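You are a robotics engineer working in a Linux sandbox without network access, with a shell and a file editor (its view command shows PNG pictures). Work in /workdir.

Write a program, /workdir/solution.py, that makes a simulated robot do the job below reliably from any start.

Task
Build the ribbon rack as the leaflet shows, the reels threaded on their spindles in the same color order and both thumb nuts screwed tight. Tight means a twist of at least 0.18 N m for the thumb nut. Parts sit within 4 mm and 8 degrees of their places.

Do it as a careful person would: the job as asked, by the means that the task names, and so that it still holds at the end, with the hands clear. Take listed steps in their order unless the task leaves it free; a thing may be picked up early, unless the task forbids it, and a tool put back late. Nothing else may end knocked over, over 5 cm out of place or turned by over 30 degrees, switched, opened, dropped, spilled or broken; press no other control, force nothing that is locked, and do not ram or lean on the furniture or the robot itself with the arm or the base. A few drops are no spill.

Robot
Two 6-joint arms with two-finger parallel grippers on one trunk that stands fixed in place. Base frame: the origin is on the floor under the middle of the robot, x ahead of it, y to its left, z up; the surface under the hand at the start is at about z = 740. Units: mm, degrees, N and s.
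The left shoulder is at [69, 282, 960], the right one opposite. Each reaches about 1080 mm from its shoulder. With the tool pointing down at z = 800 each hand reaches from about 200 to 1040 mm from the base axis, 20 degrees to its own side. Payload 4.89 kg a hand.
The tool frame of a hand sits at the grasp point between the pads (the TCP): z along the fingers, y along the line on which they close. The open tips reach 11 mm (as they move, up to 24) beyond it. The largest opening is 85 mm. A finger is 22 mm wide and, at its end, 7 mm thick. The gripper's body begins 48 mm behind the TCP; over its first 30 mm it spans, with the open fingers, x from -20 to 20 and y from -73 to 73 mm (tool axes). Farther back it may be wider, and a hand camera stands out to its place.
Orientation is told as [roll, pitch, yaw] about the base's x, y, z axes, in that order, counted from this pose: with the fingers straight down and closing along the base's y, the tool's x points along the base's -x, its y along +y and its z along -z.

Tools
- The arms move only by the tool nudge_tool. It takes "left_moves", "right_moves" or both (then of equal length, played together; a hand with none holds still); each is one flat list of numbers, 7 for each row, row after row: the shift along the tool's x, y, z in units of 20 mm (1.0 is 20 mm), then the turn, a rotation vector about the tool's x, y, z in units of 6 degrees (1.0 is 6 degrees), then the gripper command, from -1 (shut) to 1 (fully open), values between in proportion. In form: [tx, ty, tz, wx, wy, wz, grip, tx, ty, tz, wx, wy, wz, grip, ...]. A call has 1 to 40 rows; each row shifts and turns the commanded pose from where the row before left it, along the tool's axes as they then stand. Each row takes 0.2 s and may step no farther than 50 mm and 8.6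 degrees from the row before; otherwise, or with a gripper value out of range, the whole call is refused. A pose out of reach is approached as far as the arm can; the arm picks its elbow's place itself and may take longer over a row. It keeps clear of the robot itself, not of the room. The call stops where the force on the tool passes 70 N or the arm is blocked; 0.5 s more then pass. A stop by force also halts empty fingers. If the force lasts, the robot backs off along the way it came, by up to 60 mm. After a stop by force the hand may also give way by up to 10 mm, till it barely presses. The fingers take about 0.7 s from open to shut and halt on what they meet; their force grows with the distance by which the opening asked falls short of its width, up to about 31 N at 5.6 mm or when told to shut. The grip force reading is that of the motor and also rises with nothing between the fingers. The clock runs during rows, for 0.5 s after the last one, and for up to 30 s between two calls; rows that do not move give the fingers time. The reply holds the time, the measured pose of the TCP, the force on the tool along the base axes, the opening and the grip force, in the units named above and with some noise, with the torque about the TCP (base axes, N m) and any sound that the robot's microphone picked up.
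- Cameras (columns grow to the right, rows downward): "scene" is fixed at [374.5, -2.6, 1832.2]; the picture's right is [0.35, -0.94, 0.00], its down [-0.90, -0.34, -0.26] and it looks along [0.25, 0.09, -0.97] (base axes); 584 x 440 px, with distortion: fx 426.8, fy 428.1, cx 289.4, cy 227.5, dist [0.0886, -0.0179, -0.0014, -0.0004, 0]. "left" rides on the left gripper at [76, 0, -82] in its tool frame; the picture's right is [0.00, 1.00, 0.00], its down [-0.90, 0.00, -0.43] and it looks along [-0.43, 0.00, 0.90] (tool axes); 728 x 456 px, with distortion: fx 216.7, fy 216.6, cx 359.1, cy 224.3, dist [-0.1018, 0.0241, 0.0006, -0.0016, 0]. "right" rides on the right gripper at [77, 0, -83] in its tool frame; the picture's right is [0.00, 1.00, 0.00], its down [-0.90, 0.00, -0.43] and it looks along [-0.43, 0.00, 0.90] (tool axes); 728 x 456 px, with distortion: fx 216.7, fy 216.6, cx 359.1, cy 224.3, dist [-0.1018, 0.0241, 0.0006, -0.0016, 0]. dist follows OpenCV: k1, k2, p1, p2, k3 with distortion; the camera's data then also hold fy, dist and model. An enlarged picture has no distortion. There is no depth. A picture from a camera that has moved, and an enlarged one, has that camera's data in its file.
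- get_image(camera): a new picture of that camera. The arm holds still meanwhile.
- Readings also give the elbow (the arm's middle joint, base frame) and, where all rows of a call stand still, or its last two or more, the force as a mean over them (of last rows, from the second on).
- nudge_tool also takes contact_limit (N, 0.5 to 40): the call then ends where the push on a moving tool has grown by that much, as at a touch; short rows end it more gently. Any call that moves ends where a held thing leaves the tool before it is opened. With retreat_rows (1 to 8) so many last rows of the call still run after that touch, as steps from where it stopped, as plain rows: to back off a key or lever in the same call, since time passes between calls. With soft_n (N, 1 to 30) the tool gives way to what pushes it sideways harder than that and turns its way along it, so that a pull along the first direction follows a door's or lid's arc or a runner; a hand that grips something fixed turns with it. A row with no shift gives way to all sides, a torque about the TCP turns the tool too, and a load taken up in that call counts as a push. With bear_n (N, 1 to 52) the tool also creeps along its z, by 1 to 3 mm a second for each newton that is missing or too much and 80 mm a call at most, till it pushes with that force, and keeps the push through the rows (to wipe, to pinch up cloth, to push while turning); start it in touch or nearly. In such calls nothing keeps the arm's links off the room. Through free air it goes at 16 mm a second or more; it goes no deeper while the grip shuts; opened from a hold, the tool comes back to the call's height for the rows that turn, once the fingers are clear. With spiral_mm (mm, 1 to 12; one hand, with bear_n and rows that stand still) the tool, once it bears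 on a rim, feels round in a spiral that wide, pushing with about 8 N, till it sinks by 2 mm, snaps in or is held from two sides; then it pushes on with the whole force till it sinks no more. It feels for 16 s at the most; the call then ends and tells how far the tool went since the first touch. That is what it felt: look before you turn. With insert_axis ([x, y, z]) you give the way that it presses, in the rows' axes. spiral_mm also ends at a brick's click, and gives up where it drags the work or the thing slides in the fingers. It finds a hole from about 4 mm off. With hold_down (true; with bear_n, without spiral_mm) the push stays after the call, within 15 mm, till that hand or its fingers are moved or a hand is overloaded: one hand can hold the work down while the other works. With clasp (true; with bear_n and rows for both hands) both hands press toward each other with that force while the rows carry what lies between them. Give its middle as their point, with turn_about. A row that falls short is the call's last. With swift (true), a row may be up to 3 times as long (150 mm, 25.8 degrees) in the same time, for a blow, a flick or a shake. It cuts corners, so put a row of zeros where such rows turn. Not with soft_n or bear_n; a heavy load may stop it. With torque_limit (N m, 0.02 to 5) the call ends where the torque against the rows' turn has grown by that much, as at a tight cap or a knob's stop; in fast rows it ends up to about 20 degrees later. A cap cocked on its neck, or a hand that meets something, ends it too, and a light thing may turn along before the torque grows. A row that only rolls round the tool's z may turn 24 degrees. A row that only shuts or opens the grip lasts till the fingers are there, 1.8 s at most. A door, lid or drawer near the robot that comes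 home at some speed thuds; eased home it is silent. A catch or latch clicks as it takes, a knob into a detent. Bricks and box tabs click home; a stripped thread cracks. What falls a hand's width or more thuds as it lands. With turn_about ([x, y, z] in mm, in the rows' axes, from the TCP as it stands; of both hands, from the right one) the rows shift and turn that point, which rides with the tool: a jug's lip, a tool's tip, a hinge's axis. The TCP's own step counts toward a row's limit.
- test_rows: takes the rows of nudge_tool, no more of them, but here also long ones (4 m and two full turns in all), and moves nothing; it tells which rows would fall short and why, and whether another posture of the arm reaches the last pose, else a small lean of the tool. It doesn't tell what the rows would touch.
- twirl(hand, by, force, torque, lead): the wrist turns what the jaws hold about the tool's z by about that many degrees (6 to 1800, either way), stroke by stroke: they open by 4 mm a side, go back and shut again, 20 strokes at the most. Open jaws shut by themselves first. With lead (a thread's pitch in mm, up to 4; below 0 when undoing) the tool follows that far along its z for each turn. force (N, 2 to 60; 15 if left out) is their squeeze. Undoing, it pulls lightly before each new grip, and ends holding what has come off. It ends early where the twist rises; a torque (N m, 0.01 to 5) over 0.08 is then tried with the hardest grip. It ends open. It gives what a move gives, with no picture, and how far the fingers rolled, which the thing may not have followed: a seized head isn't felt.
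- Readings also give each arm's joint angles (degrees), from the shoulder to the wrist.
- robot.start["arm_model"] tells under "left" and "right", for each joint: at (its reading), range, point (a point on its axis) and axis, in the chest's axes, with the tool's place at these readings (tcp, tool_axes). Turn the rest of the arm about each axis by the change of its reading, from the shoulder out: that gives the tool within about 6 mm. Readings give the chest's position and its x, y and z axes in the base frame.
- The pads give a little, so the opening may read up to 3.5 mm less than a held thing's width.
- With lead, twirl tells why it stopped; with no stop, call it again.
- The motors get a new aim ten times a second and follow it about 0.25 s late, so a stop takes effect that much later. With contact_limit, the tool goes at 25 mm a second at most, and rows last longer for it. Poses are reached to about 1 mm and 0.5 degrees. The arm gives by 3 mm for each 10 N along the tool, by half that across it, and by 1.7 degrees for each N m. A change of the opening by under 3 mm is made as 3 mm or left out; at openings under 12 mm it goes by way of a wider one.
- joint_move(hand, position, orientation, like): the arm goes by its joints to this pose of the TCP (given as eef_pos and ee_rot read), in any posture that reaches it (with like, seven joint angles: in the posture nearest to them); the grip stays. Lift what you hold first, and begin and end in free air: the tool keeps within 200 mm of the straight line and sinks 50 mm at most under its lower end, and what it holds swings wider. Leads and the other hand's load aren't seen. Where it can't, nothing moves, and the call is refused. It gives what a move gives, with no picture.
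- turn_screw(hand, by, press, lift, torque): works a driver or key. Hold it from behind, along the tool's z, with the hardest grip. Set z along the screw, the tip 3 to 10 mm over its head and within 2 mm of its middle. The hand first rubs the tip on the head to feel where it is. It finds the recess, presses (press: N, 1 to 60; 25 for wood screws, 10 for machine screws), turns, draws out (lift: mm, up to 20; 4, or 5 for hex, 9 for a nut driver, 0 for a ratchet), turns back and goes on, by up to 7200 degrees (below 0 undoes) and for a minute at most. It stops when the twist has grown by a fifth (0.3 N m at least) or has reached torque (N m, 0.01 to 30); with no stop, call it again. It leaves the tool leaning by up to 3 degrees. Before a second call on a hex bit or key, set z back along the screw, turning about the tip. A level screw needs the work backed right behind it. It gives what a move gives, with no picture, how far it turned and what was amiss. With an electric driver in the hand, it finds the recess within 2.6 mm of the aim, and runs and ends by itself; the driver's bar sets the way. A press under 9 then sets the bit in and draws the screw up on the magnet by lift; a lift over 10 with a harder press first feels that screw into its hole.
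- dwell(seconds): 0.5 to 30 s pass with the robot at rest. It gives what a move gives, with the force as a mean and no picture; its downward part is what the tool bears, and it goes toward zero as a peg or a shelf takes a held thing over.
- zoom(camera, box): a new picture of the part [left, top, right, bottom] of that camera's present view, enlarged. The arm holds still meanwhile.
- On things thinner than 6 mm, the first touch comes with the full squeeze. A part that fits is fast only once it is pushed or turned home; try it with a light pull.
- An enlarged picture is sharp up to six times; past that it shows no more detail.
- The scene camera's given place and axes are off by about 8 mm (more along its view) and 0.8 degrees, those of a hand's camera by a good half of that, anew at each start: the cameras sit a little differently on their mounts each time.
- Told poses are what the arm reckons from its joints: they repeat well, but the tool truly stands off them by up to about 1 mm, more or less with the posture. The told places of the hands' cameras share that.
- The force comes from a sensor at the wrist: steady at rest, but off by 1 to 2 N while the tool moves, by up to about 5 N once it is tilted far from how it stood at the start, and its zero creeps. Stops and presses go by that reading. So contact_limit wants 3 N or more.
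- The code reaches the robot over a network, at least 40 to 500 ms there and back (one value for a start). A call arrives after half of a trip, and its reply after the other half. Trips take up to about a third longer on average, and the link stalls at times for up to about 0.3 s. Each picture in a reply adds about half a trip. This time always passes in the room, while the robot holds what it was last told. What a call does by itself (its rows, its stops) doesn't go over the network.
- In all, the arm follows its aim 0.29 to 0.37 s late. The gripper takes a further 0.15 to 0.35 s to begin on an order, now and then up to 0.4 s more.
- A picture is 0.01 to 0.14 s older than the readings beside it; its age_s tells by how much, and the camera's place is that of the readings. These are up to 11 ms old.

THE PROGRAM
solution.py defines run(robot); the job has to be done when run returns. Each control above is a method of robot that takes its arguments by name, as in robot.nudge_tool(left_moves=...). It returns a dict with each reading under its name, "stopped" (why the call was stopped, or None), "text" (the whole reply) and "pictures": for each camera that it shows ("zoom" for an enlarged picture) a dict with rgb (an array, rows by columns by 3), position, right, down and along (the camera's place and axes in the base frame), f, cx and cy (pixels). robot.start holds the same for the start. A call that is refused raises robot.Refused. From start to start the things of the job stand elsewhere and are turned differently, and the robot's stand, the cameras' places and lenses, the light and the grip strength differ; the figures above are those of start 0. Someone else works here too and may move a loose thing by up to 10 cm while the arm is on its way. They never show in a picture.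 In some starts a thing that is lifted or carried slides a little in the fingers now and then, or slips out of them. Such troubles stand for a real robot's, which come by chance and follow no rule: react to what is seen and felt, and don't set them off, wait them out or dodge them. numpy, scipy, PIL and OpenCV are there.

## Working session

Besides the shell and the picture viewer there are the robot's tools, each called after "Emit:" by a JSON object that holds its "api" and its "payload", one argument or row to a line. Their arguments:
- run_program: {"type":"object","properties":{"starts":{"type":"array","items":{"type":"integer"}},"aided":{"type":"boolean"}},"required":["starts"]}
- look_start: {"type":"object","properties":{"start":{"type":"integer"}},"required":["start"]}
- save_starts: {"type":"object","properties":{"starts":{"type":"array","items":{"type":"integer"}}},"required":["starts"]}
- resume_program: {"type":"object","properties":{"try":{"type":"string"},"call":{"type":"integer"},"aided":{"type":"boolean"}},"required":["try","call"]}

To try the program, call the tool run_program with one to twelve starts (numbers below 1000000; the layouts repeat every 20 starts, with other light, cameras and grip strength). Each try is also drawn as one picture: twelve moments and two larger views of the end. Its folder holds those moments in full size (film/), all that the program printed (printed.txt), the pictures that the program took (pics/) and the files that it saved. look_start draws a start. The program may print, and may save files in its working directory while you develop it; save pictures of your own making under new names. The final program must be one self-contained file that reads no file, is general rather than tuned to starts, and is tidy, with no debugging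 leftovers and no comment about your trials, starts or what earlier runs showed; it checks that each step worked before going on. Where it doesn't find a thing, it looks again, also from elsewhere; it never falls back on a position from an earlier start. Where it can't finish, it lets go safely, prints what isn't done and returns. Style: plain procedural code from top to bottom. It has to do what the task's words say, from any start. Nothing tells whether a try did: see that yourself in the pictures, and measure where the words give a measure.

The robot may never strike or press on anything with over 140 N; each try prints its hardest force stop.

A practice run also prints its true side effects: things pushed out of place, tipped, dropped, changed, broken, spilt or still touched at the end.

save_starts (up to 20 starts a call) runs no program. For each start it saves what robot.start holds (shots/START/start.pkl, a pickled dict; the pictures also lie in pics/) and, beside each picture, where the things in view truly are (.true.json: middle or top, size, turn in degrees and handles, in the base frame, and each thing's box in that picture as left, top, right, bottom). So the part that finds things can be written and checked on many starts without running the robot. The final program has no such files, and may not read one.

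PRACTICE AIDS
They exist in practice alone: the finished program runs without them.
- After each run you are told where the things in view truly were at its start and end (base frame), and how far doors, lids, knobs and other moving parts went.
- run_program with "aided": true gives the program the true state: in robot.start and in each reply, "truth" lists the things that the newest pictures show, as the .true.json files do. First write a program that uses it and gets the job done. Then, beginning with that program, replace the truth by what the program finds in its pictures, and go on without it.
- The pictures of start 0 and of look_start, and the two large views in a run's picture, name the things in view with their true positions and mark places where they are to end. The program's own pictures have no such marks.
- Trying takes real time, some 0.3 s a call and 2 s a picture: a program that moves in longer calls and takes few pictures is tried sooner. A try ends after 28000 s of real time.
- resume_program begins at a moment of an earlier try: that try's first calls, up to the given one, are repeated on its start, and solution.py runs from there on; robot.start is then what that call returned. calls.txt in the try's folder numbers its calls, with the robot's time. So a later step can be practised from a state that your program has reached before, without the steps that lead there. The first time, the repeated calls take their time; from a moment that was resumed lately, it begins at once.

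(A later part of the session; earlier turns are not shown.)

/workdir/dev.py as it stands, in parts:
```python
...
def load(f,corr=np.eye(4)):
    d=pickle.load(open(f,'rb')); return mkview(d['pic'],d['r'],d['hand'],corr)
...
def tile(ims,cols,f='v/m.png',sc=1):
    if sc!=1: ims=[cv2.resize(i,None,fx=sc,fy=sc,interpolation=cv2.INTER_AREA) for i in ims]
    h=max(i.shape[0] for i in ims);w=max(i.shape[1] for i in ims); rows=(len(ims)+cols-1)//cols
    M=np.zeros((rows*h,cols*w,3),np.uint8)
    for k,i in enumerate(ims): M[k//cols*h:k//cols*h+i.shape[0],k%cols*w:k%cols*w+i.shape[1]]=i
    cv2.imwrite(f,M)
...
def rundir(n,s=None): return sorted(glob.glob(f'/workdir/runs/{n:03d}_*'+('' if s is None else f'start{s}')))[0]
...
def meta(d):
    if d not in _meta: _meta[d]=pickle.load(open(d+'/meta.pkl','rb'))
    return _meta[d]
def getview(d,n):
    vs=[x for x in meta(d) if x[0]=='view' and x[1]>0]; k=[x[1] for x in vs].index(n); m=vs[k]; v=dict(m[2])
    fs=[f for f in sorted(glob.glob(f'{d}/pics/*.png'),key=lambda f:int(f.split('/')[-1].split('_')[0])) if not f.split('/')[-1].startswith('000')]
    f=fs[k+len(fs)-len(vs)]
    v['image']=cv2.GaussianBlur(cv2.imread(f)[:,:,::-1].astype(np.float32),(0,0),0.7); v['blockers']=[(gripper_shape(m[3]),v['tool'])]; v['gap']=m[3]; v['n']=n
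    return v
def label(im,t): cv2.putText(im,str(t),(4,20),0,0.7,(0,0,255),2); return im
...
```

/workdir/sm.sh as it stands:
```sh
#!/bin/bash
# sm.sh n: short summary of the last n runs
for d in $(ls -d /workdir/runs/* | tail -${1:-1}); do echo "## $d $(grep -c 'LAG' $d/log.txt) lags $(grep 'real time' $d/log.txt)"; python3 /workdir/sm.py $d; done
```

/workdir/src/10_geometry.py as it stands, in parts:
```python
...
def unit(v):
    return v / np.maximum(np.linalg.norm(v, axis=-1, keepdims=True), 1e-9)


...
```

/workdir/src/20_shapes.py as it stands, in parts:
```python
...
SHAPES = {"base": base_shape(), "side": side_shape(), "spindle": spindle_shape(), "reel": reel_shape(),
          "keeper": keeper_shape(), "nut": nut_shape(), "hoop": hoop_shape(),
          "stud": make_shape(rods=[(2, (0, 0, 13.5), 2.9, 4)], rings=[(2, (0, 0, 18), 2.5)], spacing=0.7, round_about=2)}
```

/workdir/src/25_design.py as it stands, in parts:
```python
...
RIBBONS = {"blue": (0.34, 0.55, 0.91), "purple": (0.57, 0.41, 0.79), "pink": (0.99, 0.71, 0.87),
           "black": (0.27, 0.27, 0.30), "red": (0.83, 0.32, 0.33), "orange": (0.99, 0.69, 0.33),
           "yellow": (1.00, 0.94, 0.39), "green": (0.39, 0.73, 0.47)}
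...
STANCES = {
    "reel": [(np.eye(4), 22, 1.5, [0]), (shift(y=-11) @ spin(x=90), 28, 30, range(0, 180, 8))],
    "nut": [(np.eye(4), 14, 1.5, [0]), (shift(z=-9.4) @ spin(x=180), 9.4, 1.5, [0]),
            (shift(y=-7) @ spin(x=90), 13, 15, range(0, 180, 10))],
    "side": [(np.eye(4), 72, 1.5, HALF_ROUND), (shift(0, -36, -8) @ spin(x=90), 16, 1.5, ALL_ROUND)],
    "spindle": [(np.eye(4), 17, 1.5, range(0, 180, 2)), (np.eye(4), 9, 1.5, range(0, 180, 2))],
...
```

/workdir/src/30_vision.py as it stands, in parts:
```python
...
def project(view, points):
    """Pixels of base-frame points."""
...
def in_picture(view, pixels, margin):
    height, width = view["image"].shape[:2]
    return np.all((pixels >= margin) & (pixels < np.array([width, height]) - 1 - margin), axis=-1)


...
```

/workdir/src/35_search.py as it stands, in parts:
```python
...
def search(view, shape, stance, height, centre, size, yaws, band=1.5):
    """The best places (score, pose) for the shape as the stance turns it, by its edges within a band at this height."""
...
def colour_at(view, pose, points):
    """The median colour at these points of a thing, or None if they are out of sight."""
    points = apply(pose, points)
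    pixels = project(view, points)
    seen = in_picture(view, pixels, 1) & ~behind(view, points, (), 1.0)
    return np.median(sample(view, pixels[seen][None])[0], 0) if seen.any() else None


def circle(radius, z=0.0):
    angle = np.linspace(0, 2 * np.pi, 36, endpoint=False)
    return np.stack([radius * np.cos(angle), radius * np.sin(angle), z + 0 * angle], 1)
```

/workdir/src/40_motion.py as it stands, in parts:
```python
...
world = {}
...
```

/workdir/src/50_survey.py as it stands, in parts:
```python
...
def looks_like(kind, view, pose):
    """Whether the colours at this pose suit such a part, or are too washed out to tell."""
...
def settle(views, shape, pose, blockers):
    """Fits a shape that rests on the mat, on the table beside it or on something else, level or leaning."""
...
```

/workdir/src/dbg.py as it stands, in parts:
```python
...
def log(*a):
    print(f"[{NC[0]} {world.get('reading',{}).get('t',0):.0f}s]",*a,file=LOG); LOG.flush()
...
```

```bash
cd /workdir && ./sm.sh 4 | cut -c1-900; cat sm.py
```

```text
## /workdir/runs/031_start15 19 lags [635 1640s] real time 1288.101765871048
0:are  | 40:side h0.45  | 64:side h0.06  | 92:spindle S S S S S S S S S S S S S S S S <<191 no pink reel was found>> S S S S S S S S S S S S S S S S <<224 no pink reel was found>> S S S S S S S S S S S S S S h-0.1  | 330:spindle 458:held(spindle 0.86 TE2.5) h-1.3  | 470:keeper h0.16  | 498:keeper h0.7  | 530:nut h0.47 tw920 tw900 tw105T  | 568:nut h0.18 tw920 tw900 tw105T  | 605:hoop h0.68
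## /workdir/runs/031_start208 16 lags [573 1320s] real time 897.0025508403778
0:are  | 40:side h0.48  | 62:side h16.68 h16.4 h17.01 h0.33  | 106:spindle <<201 the reel is no longer where it was>> 208:None(reel/black@688,-259,770) h-0.89  | 250:spindle h0.91  | 390:keeper h-0.71  | 423:keeper h0.04  | 456:nut h-0.14 tw920 tw900 tw83T  | 494:nut h0.28 tw920 tw900 tw83T  | 534:hoop h17.56 h0.68
## /workdir/runs/031_start41 15 lags [595 1507s] real time 1052.0547986030579
0:are  | 40:side h0.68  | 65:side h0.78  | 89:spindle h-0.19  | 223:spindle h0.38  | 357:keeper <<363 the keeper is no longer where it was>> 371:None(keeper@671,228,765) h-0.46  | 402:keeper h-1.25  | 433:nut h-0.09 tw920 tw900 tw102T  | 470:nut h0.55 tw920 tw900 tw79T  | 507:hoop S S 517:None(hoop@679,-47,813) 522:None(hoop@679,-52,813) 527:None(hoop@679,-54,816) S 535:None(hoop@727,69,791) S S S S 549:None(hoop@934,-244,794) S S S S S S S h-1.14
## /workdir/runs/031_start44 13 lags [576 1432s] real time 901.1475665569305
0:are  | 40:side h0.76  | 63:side 78:rd: thud / stopped in row 13 (left hand): the held thing left the tool <<78 the side slipped out of the left hand>> 86:None(side@637,-34,820) h0.19  | 114:spindle 218:d: thud / stopped in row 20 (right hand): the held thing left the tool <<218 the reel slipped out of the right hand>> h-0.14  | 266:spindle h0.27  | 405:keeper h-0.11  | 439:keeper h0.64  | 473:nut h0.63 tw920 tw900 tw174T  | 512:nut h0.14 tw920 tw900 tw220T  | 546:hoop h0.19
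import sys,re
L=open(sys.argv[1]+'/log.txt').read().split('\n'); out=[]
for l in L:
    m=re.match(r'\[(\d+) (\d+)s\] +(.*)',l)
    if not m:
        if l.strip() and not l.startswith(' '): out.append('\n'+l[:150])
        continue
    n,t,r=m.groups()
    if r.startswith('==='): out.append(f"\n{n}:{r.split()[3][4:]}")
    elif r.startswith('SETBACK'): out.append(f"<<{n} {r[8:90]}>>")
    elif r.startswith('lower'): out.append('h'+r.split()[-1])
    elif r.startswith('examine'):
        if r.endswith('None'): out.append(f"{n}:None({r.split()[2]})")
        else:
            a=r.split('->')[1]; sh=float(a.split(',')[3].strip(' )')); c=re.findall(r"\]', ([\d.]+), ([\d.]+)\)",a)
            if sh<0.82 or (c and float(c[0][1])-float(c[0][0])<0.17): out.append(f"{n}:ex({r.split()[2][:9]} {sh} {c})")
    elif r.startswith('sight_part'):
        s=float(r.split(']')[1].split()[0])
        if s<0.75: out.append(f"{n}:sight{s}")
    elif r.startswith('find_base'):
        if float(r.split()[-1])<0.85: out.append(f"{n}:base{r.split()[-1]}")
    elif r.startswith('measure_held'):
        s=float(r.split(']')[1].split()[0]); te=re.search(r'TE \[(.*?)\]',r)
        e=max(abs(float(x)) for x in te.group(1).split()) if te else 0
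        if s<0.75 or e>2.2: out.append(f"{n}:held({r.split()[2]} {s} TE{e})")
    elif r.startswith(('tip_over','hand_over','put_down')): out.append(f"{n}:{r.split()[0]}")
    elif r.startswith('survey') and '[' in r: out.append('S')
    elif 'twirl' in r: out.append('tw'+''.join(re.findall(r'rolled: (\d+)',r))+('T' if 'torque asked' in r else '['+r.split('stopped:')[1][:70]+']' if 'stopped:' in r else ''))
    if re.search('sound|heard|thud|crack|click',r): out.append(f"{n}:"+r.split('|')[-1][-70:])
print(' '.join(out).strip().replace('\n',' | '))
```

View /workdir/runs/031_start15/film.png

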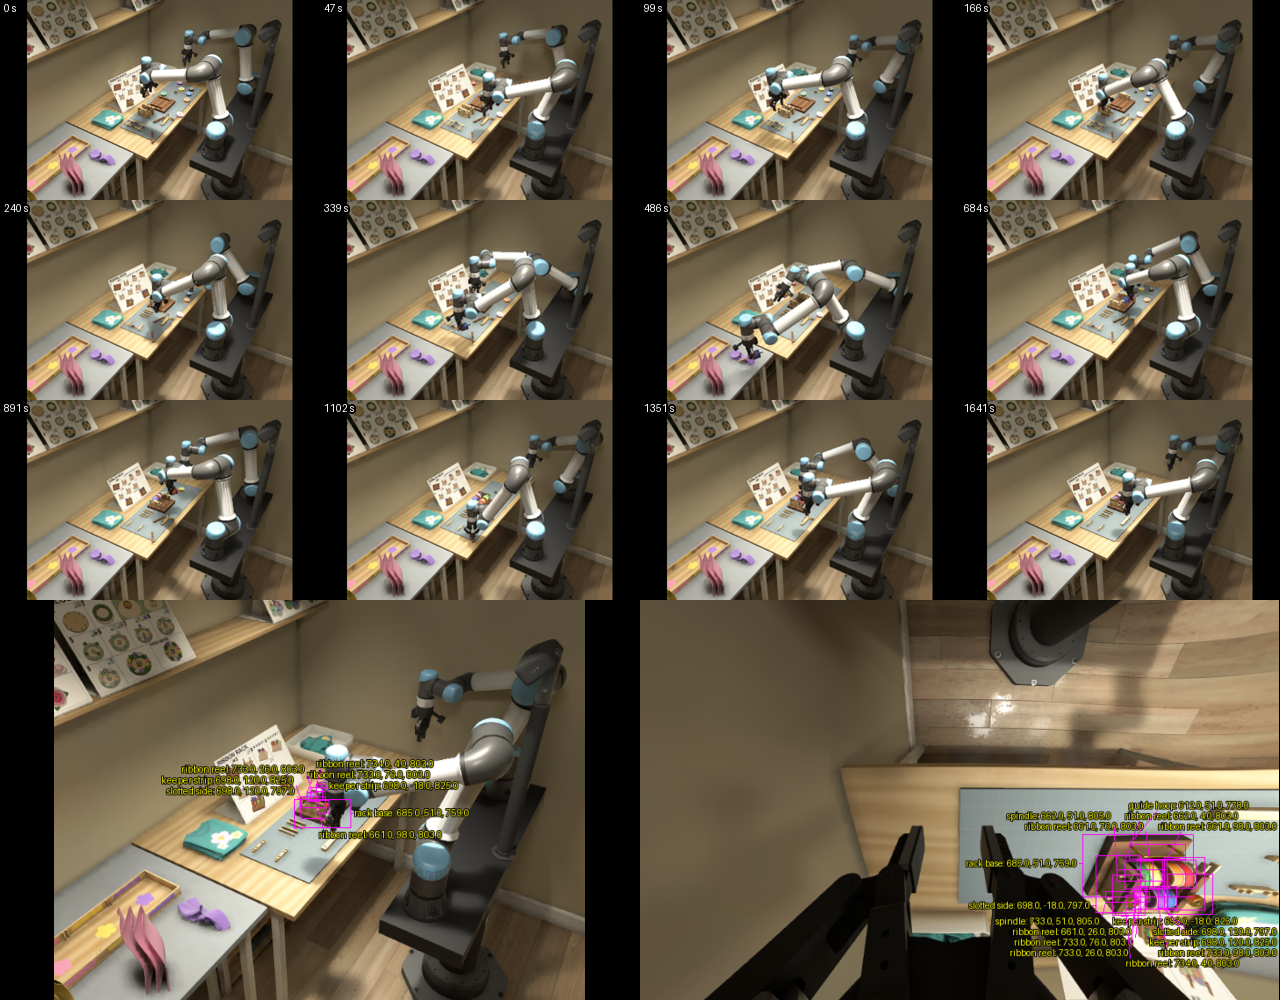

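```bash
cd /workdir && grep -E "^\[(40|1[4-9][0-9]|2[45][0-9]|26[0-9]) " runs/031_start15/log.txt | grep -E "prepare|survey|examine|SETB" | cut -c1-700 | awk 'NR<=2 || NR==7|| NR==8 || NR>17' | cut -c1-620 | head -14
```

```text
[40 99s] survey left (-90, 380) 
[40 99s] prepare keeper@585,251,763 t0 0.93 reel/blue@549,-220,770 t0 0.88 hoop@533,229,790 t0 0.86 nut@671,-186,762 t0 0.84 reel/orange@519,-117,770 t0 0.84 reel/yellow@644,-256,770 t0 0.84 reel/purple@711,-353,770 t0 0.84 keeper@515,458,755 t0 0.83 nut@496,191,762 t0 0.80 spindle@715,386,765 t0 0.78 reel/black@567,-309,770 t0 0.75 side@725,204,820 t0 0.74 reel/red@942,-221,762 t0 0.74 reel/green@749,-94,770 t0 0.74 spindle@714,436,765 t0 0.73 keeper@865,-411,762 t9 0.68 side@725,267,818 t2 0.67 spindle@949,-299,757 t0 0.50
[168 348s] survey right (-90, 400) ['reel/yellow@645,-256,770 t0 0.87', 'reel/orange@519,-116,770 t0 0.86', 'reel/black@567,-309,770 t0 0.75', 'reel/green@749,-94,770 t0 0.74', 'reel/red@942,-221,762 t0 0.74']
[170 357s] survey right (110, -400) ['reel/yellow@644,-255,770 t0 0.88', 'reel/orange@519,-116,770 t0 0.86', 'reel/black@567,-309,770 t0 0.75', 'reel/green@749,-94,770 t0 0.74', 'reel/red@942,-221,762 t0 0.74']
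[191 420s] survey right (0, 520) ['reel/yellow@644,-255,770 t0 0.88', 'reel/orange@519,-116,770 t0 0.88', 'reel/green@750,-95,770 t0 0.85', 'reel/black@567,-309,770 t0 0.75', 'reel/red@942,-221,762 t0 0.74']
[191 420s] SETBACK no pink reel was found
[194 429s] survey right (-90, -400) ['reel/yellow@644,-255,770 t0 0.88', 'reel/orange@519,-116,770 t0 0.88', 'reel/green@750,-95,770 t0 0.85', 'reel/black@568,-311,770 t0 0.77', 'reel/red@942,-221,762 t0 0.74']
[196 435s] survey right (-90, -200) ['reel/orange@519,-117,770 t0 0.92', 'reel/yellow@644,-255,770 t0 0.88', 'reel/green@750,-95,770 t0 0.85', 'reel/black@568,-311,770 t0 0.77', 'reel/red@942,-221,762 t0 0.74']
[198 441s] survey right (-90, 0) ['reel/orange@519,-117,770 t0 0.92', 'reel/yellow@644,-255,770 t0 0.88', 'reel/green@750,-95,770 t0 0.85', 'reel/black@568,-311,770 t0 0.77', 'reel/red@942,-221,762 t0 0.74']
[241 580s] survey right (110, 0) ['reel/orange@519,-117,770 t0 0.93', 'reel/yellow@644,-255,770 t0 0.88', 'reel/green@750,-94,770 t0 0.86', 'reel/black@567,-311,770 t0 0.78', 'reel/red@942,-221,762 t0 0.74']
[243 586s] survey right (110, 200) ['reel/orange@519,-117,770 t0 0.93', 'reel/yellow@644,-255,770 t0 0.88', 'reel/green@750,-94,770 t0 0.86', 'reel/black@567,-311,770 t0 0.78', 'reel/red@942,-221,762 t0 0.74']
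[245 592s] survey right (110, 400) ['reel/orange@519,-117,770 t0 0.93', 'reel/yellow@644,-255,770 t0 0.88', 'reel/green@750,-94,770 t0 0.86', 'reel/black@567,-311,770 t0 0.78', 'reel/red@942,-221,762 t0 0.74']
[249 603s] survey right (-200, -400) ['reel/orange@519,-117,770 t0 0.93', 'reel/yellow@644,-255,770 t0 0.88', 'reel/green@750,-94,770 t0 0.86', 'reel/black@567,-311,770 t0 0.78', 'reel/red@942,-221,762 t0 0.74']
[251 608s] survey right (-200, -200) ['reel/orange@519,-117,770 t0 0.93', 'reel/yellow@644,-255,770 t0 0.88', 'reel/green@750,-94,770 t0 0.86', 'reel/black@567,-311,770 t0 0.78', 'reel/red@942,-221,762 t0 0.74']
```

```bash
cd /workdir && grep -E "^\[(7[0-9]|8[0-9]|9[0-9]|10[0-6]) " runs/031_start208/log.txt | cut -c1-190; grep calibrate runs/031_start208/log.txt
```

```text
[70 157s]   call nudge_tool left {'contact_limit': 6} [775.6, 215.3, 812.3] F [0.3, 0.1, 0.8] M [-0.03, 0.04, 0.0] gap 30.1 | 
[72 160s] pick left side@776,216,820 t0 0.79 [775.54 216.08 820.07   0.13   0.03  -0.45] gap 16.1 share 0.89
[74 164s] find_base [735.26   0.82 770.49   0.     0.    -0.45] 0.99
[77 169s] measure_held left side [ 0.25  0.89  8.41 -0.27  0.21 -0.35] 0.96 TE [0.6 0.5 0.8]
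[79 171s] measure_held left side [ 0.16  0.44  8.27 -0.28  0.19 -0.36] 0.95 TE [0.4 0.5 0.5]
[79 171s] line_up left err [ 0.13 -0.33  0.48] [0.22 0.09 0.09]
[80 173s]   call nudge_tool left {'contact_limit': 5.0} [749.4, 69.0, 832.9] F [0.4, 0.0, -0.6] M [-0.01, 0.03, 0.0] gap 16.1 | stopped in row 7 (left hand): touch; the commanded pose now li
[80 173s] lower high 16.68
[83 176s] measure_held left side [-0.1   0.83  8.47 -0.23  0.22 -0.31] 0.97 TE [0.2 0.5 0.4]
[85 178s] measure_held left side [-0.03  0.77  8.29 -0.22  0.15 -0.4 ] 0.94 TE [0.3 0.7 0.3]
[85 178s] line_up left err [ 0.05 -0.09  0.3 ] [ 0.18  0.05 -0.44]
[86 181s]   call nudge_tool left {'contact_limit': 5.0} [749.0, 68.6, 832.6] F [0.1, 0.1, -0.4] M [-0.03, 0.0, 0.0] gap 16.1 | stopped in row 9 (left hand): touch; the commanded pose now lie
[86 181s] lower high 16.4
[89 184s] measure_held left side [ 0.09  0.89  8.17 -0.17  0.13 -0.53] 0.97 TE [0.7 1.1 0.4]
[91 186s] measure_held left side [-0.05  0.68  8.29 -0.21  0.14 -0.48] 0.94 TE [0.5 0.2 1. ]
[93 188s] measure_held left side [-0.05  0.71  8.21 -0.15  0.15 -0.42] 0.96 TE [0.3 0.9 1.1]
[93 188s] line_up left err [-0.32  0.3   0.11] [-0.15 -0.24  0.03]
[94 190s]   call nudge_tool left {'contact_limit': 5.0} [749.9, 69.4, 833.3] F [0.2, 0.2, 0.2] M [-0.05, 0.06, 0.01] gap 16.1 | stopped in row 8 (left hand): touch; the commanded pose now li
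[94 190s] lower high 17.01
[97 193s] measure_held left side [-0.1   0.73  8.33 -0.21  0.19 -0.43] 0.97 TE [0.1 0.5 0.2]
[99 195s] measure_held left side [-0.27  0.57  8.32 -0.18  0.15 -0.49] 0.97 TE [0.1 0.3 0.4]
[99 195s] line_up left err [ 0.02 -0.48  0.43] [0.12 0.15 0.06]
[100 200s]   call nudge_tool left {'contact_limit': 5.0} [748.8, 69.2, 816.5] F [1.0, -0.7, 1.1] M [0.06, 0.13, 0.02] gap 16.1 | stopped in row 20 (left hand): touch; the commanded pose now 
[100 200s] lower high 0.33
[106 209s] sight_part side [-0.76  0.65  0.45 -0.55  0.11  0.05] 0.93 TE [0.5 1.1 1.4]
[106 209s] === step 3 fit_spindle ('back',)
[13 24s] calibrate right [ 1.79 -2.11 -5.61 -0.1  -0.57  0.51] [735.09   1.12 769.59   0.     0.    -0.54]
[35 86s] calibrate left [ 0.14  0.89 -7.25  0.25 -0.52  0.44] [735.32   0.73 770.08   0.     0.    -0.44]
```

```bash
cd /workdir && grep -E "survey right \((-200, (0|200)|-90, 0)\)|examine right reel/pink" runs/031_start15/log.txt | cut -c1-60; cat > t10.py <<'E'
from dev import *
from t4 import th
d=rundir(31,15)
world.update(pickle.load(open(d+'/ck3.pkl','rb')))
ns=[m[1] for m in meta(d) if m[0]=='view' and m[2]['f']<230 and m[1]>14]
c=np.array([474,105,748.])
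ims=[]
for n in ns[:24]:
    v=getview(d,n); p=project(v,c+(0,0,20))
    if not in_picture(v,p,10): continue
    att,h,band,yaws=STANCES['reel'][0]
    hits=search(v,SHAPES['reel'],att,world['mat']+h,c[:2],60,yaws,band)
    o=[]
    for s,P in hits[:2]:
        Q,sh,_=settle([v],SHAPES['reel'],P,[])
        o+=[round(s,2),P[:2,3].round(),looks_like('reel',v,P),round(sh,2)]
    print(n,v['pose'][:3,3].round(),*o)
    x,y=p.astype(int); im=np.clip(v['image'],0,255).astype(np.uint8)[:,:,::-1]; im=cv2.copyMakeBorder(im,50,50,50,50,0)[y:y+100,x:x+100]
    ims.append(label(cv2.resize(im,None,fx=2.5,fy=2.5,interpolation=cv2.INTER_CUBIC),n))
tile(ims,6)
E
python3 t10.py
```

```text
[16 30s] survey right (-90, 0) 
[162 330s] survey right (-90, 0) ['reel/yellow@645,-256,770 
[184 400s] survey right (-200, 0) ['reel/yellow@644,-255,770
[186 407s] survey right (-200, 200) ['reel/yellow@644,-255,7
[198 441s] survey right (-90, 0) ['reel/orange@519,-117,770 
[218 507s] survey right (-200, 0) ['reel/orange@519,-117,770
[220 513s] survey right (-200, 200) ['reel/orange@519,-117,7
[231 546s] survey right (-90, 0) ['reel/orange@519,-117,770 
[253 615s] survey right (-200, 0) ['reel/orange@519,-117,770
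[255 622s] survey right (-200, 200) ['reel/orange@519,-117,7
[259 632s] examine right reel/pink@471,107,772 t12 0.52 -> (
16 [ 592.   53. 1070.] 0.64 [472. 104.] False 0.41
18 [ 592. -146. 1070.] 0.48 [473. 102.] False 0.35 0.29 [480.  85.] True 0.33
20 [ 593. -346. 1070.] 0.28 [469. 101.] False 0.35
36 [668. -45. 979.] 0.44 [474. 102.] False 0.46
38 [ 594.  251. 1064.] 0.6 [473. 106.] False 0.42
40 [ 594.  431. 1064.] 0.49 [473. 108.] False 0.36
156 [ 591. -347. 1070.] 0.3 [469. 101.] True 0.41
159 [ 592. -147. 1070.] 0.61 [472. 104.] True 0.59 0.25 [480.  85.] True 0.34
162 [ 592.   53. 1070.] 0.61 [472. 104.] False 0.38
165 [ 564.  218. 1067.] 0.61 [472. 106.] False 0.34
180 [ 482. -348. 1072.] 0.37 [470. 100.] False 0.29
182 [ 482. -147. 1071.] 0.54 [472. 104.] False 0.41 0.29 [474.  82.] True 0.29
184 [ 482.   53. 1070.] 0.55 [472. 104.] False 0.49
186 [ 482.  252. 1070.] 0.64 [470. 106.] True 0.41
188 [ 434.  354. 1051.] 0.4 [470. 108.] True 0.72
194 [ 592. -347. 1071.] 0.3 [472. 101.] False 0.34
```

View /workdir/v/m.png

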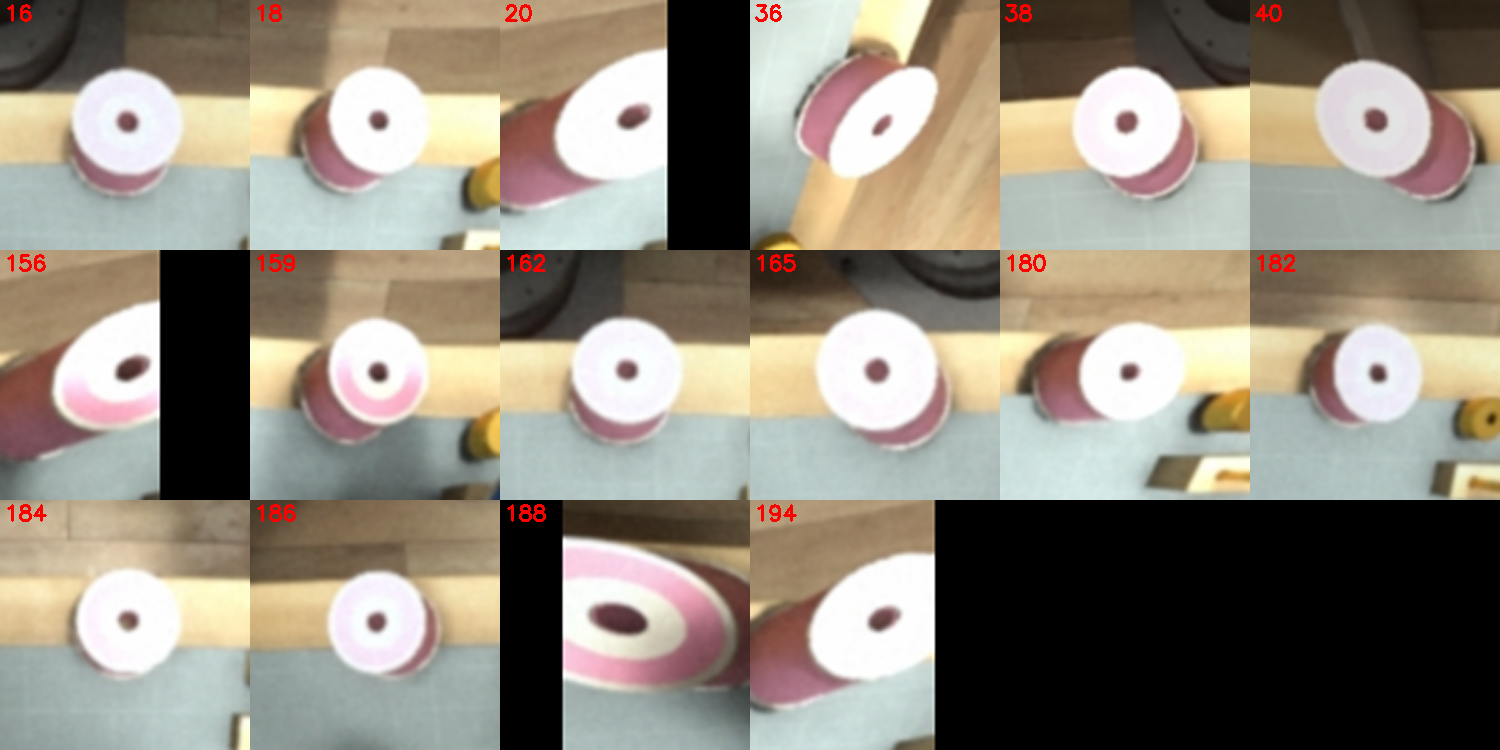

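```bash
cd /workdir && grep "examine right reel/pink" runs/031_start15/log.txt | cut -c1-200; cat > t13.py <<'E'
from dev import *
import re
order=['purple','blue','pink','black','orange','red','yellow','green']
ims=[]
for d in [rundir(27),rundir(28,40)]+[rundir(31,s) for s in (15,208,41,44)]:
    L=open(d+'/log.txt').read().split('\n'); ns=[int(re.match(r'\[(\d+)',l)[1]) for l in L if 'measure_held right reel' in l]
    print(d[-7:],len(ns)); k=0
    for n in ns[:8]:
        v=getview(d,n); f=max([m for m in meta(d) if m[0]=='fit' and m[1]==[n]],key=lambda m:m[5]); P=f[4]
        white,ring=colour_at(v,P,circle(10.5)),colour_at(v,P,circle(20))
        taken=1-(ring+1)/(white+1)
        mis={name: np.hypot(np.linalg.norm(unit(taken)-unit(1-np.array(c))),0.4*(np.linalg.norm(taken)-np.linalg.norm(1-np.array(c)))) for name,c in RIBBONS.items()}
        o=sorted(mis,key=mis.get)
        print(f"  {order[k][:4]} {white.round().astype(int)} {(ring/white).round(2)} {o[0][:4]} {mis[o[0]]:.2f} {o[1][:4]} {mis[o[1]]:.2f}",end='' if k%2==0 else '\n'); k+=1
        if k in(3,5,7): ims.append(label(np.clip(v['image'],0,255).astype(np.uint8)[:,:,::-1].copy(),d[-3:]))
tile(ims,6,sc=0.33)
E
python3 t13.py
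```

```text
[259 632s] examine right reel/pink@471,107,772 t12 0.52 -> ('reel/pink@471,105,768 t12 0.95', 1.05, 'TE', '[-0.7  0.5  0. ]', 0.1, 0.56)
start43 8
  purp [100  93  81] [0.51 0.36 0.75] purp 0.04 blac 0.36  blue [91 88 75] [0.29 0.48 0.9 ] blue 0.04 purp 0.35
  pink [96 92 79] [1.03 0.67 0.84] pink 0.11 red 0.48  blac [87 83 71] [0.25 0.25 0.27] blac 0.01 gree 0.35
  oran [92 86 72] [0.91 0.54 0.22] oran 0.15 red 0.27  red [108 101  83] [0.77 0.27 0.29] red 0.05 blac 0.41
  yell [100  93  78] [0.94 0.82 0.29] yell 0.18 oran 0.20  gree [95 92 79] [0.33 0.67 0.4 ] gree 0.05 blac 0.30
start40 8
  purp [78 71 63] [0.49 0.32 0.81] purp 0.08 blue 0.33  blue [74 70 65] [0.25 0.43 0.86] blue 0.08 purp 0.32
  pink [75 69 62] [0.96 0.62 0.77] pink 0.13 red 0.33  blac [78 72 64] [0.19 0.19 0.22] blac 0.05 gree 0.37
  oran [71 68 63] [0.96 0.53 0.19] oran 0.12 red 0.30  red [72 68 60] [0.84 0.24 0.28] red 0.04 oran 0.42
  yell [67 64 60] [1.02 0.9  0.27] yell 0.07 oran 0.29  gree [73 71 66] [0.3  0.67 0.38] gree 0.06 blac 0.30
start15 8
  purp [84 82 69] [0.52 0.34 0.79] purp 0.04 blue 0.36  blue [84 82 70] [0.28 0.48 0.87] blue 0.05 purp 0.34
  pink [85 76 59] [0.98 0.64 0.84] pink 0.04 red 0.44  blac [90 88 74] [0.23 0.24 0.24] blac 0.03 gree 0.35
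  oran [76 75 63] [1.   0.57 0.2 ] oran 0.09 red 0.34  red [102  96  79] [0.81 0.3  0.33] red 0.03 oran 0.42
  yell [83 82 68] [1.02 0.88 0.27] yell 0.08 oran 0.27  gree [81 81 69] [0.3  0.67 0.37] gree 0.06 blac 0.30
tart208 8
  purp [73 64 51] [0.48 0.3  0.76] purp 0.06 blue 0.36  blue [69 60 48] [0.23 0.45 0.88] blue 0.06 purp 0.35
  pink [70 61 48] [0.93 0.6  0.76] pink 0.18 red 0.31  blac [69 60 48] [0.18 0.18 0.17] blac 0.07 gree 0.37
  oran [64 57 44] [0.91 0.51 0.16] oran 0.15 red 0.27  red [66 58 47] [0.76 0.22 0.23] red 0.07 blac 0.41
  yell [68 62 49] [0.95 0.82 0.21] yell 0.16 oran 0.21  gree [60 57 47] [0.27 0.64 0.35] gree 0.07 blac 0.29
start41 8
  purp [64 61 52] [0.47 0.28 0.72] purp 0.07 blac 0.35  blue [64 61 52] [0.24 0.43 0.83] blue 0.10 purp 0.31
  pink [60 55 46] [0.96 0.59 0.78] pink 0.10 red 0.36  blac [56 51 42] [0.16 0.16 0.16] blac 0.07 gree 0.38
  oran [58 55 46] [0.97 0.54 0.16] oran 0.11 red 0.32  red [54 51 42] [0.82 0.2  0.23] red 0.05 oran 0.42
  yell [58 54 46] [0.97 0.88 0.22] yell 0.09 oran 0.27  gree [56 53 45] [0.24 0.61 0.32] gree 0.10 blac 0.27
start44 8
  purp [74 71 68] [0.5  0.31 0.74] purp 0.05 blac 0.36  blue [76 72 67] [0.25 0.45 0.86] blue 0.07 purp 0.33
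  pink [70 70 66] [1.   0.63 0.8 ] pink 0.08 red 0.40  blac [68 67 63] [0.19 0.2  0.21] blac 0.05 gree 0.36
  oran [76 75 71] [0.98 0.56 0.21] oran 0.10 red 0.32  red [74 75 70] [0.83 0.23 0.28] red 0.04 oran 0.42
  yell [73 73 68] [0.99 0.85 0.27] yell 0.11 oran 0.23  gree [71 71 66] [0.27 0.6  0.35] gree 0.10 blac 0.25
```

View /workdir/v/m.png

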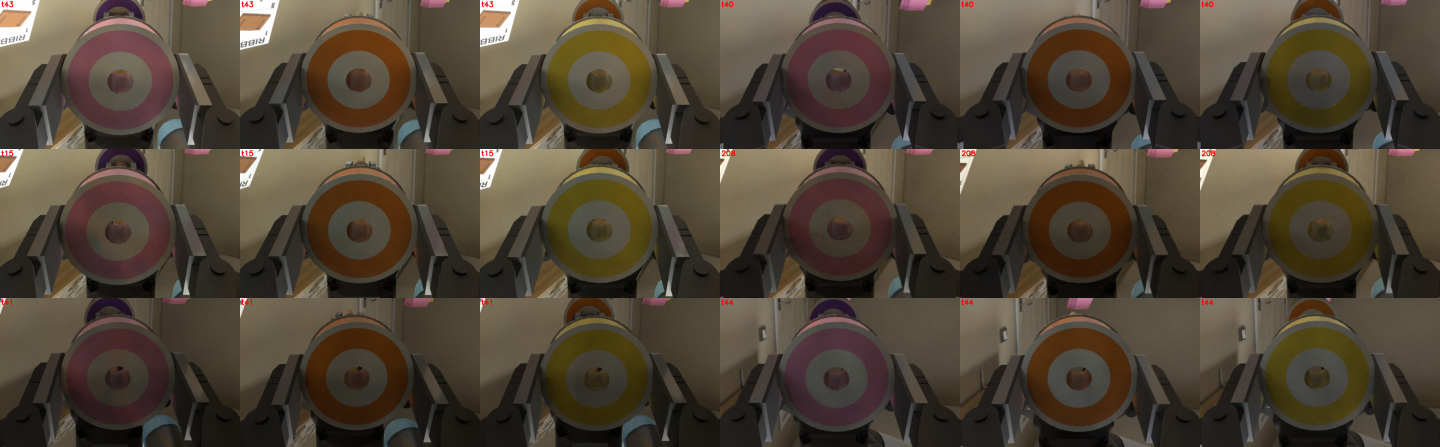

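```bash
cd /workdir && grep -E "survey|examine" runs/031_start41/log.txt | tail -22 | cut -c1-150; cat > t10.py <<'E'
from dev import *
from t4 import th
d=rundir(31,41)
world.update(pickle.load(open(d+'/ck9.pkl','rb')))
print({h:np.exp(c).round() for h,c in world['mat colour'].items()})
ns=[m[1] for m in meta(d) if m[0]=='view' and m[2]['f']<230 and (14<m[1]<41 or m[1]>507)]
c=np.array([530,142,748.])
ims=[]
for n in ns:
    v=getview(d,n); p=project(v,c+(0,0,40))
    if not in_picture(v,p,30) or len(ims)>11: continue
    att,h,band,yaws=STANCES['hoop'][0]
    hits=search(v,SHAPES['hoop'],att,world['mat']+h,c[:2],90,yaws,band)
    o=[]
    for s,P in hits[:2]:
        Q,sh,_=settle([v],SHAPES['hoop'],P,[])
        o+=[round(s,2),P[:2,3].round(),looks_like('hoop',v,P),round(sh,2)]
    print(n,v['hand'],*o)
    x,y=p.astype(int); im=np.clip(v['image'],0,255).astype(np.uint8)[:,:,::-1]; im=cv2.copyMakeBorder(im,40,40,65,65,0)[y:y+80,x:x+130]
    ims.append(label(cv2.resize(im,None,fx=2.7,fy=2.7,interpolation=cv2.INTER_CUBIC),n))
tile(ims,4)
E
python3 t10.py
```

```text
[438 862s] examine right nut@563,94,761 t10 0.77 -> ('nut@562,95,762 t0 0.95', 0.98)
[475 1082s] examine left nut@537,44,777 t5 0.75 -> ('nut@536,39,763 t0 0.93', 1.0)
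[509 1296s] survey right (-90, -400) []
[512 1305s] survey right (-90, -200) ['hoop@679,-47,813 t0 0.53']
[517 1313s] examine right hoop@679,-47,813 t0 0.53 -> None
[522 1323s] examine right hoop@679,-52,813 t0 0.54 -> None
[527 1333s] examine right hoop@679,-54,816 t2 0.58 -> None
[530 1347s] survey left (-90, 0) ['hoop@727,69,791 t0 0.54']
[535 1356s] examine left hoop@727,69,791 t0 0.54 -> None
[537 1364s] survey left (-90, 200) []
[539 1370s] survey left (-90, 400) []
[542 1378s] survey right (110, -400) []
[544 1383s] survey right (110, -200) ['hoop@934,-244,794 t4 0.74']
[549 1391s] examine right hoop@934,-244,794 t4 0.74 -> None
[552 1403s] survey left (110, 0) ['hoop@686,-36,816 t9 0.58']
[554 1409s] survey left (110, 200) ['hoop@686,-36,816 t9 0.58']
[556 1416s] survey left (110, 400) ['hoop@686,-36,816 t9 0.58']
[558 1420s] survey right (-200, -400) ['hoop@686,-36,816 t9 0.58']
[560 1425s] survey right (-200, -200) ['hoop@686,-36,816 t9 0.58']
[563 1436s] survey left (-200, 0) ['hoop@686,-36,816 t9 0.58']
[565 1442s] survey left (-200, 200) ['hoop@530,142,791 t0 0.80', 'hoop@686,-36,816 t9 0.58']
[569 1450s] examine left hoop@530,142,791 t0 0.80 -> ('hoop@529,141,799 t0 0.93', 0.93, 'TE', '[-0.7 -0.9  1.7]')
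{'right': array([120., 129., 129.], dtype=float32), 'left': array([154., 157., 144.], dtype=float32)}
16 right 0.86 [531. 132.] True 0.64
18 right 0.88 [535. 132.] True 0.68 0.87 [534. 118.] True 0.61
36 left 0.6 [531.  96.] True 0.47 0.54 [546.  64.] True 0.48
38 left
40 left 0.85 [529. 147.] True 0.82 0.76 [529. 127.] False 0.78
512 right 0.94 [534. 114.] True 0.63
517 right 0.96 [534. 142.] True 0.89 0.43 [559. 151.] True 0.29
522 right 0.94 [534. 142.] True 0.84 0.44 [560. 150.] True 0.29
527 right 0.95 [534. 142.] True 0.89 0.42 [559. 150.] False 0.29
530 left 0.86 [530. 137.] True 0.74 0.27 [540.  56.] False 0.3
537 left 0.26 [530. 143.] False 0.85
539 left 0.91 [529. 147.] True 0.75
```

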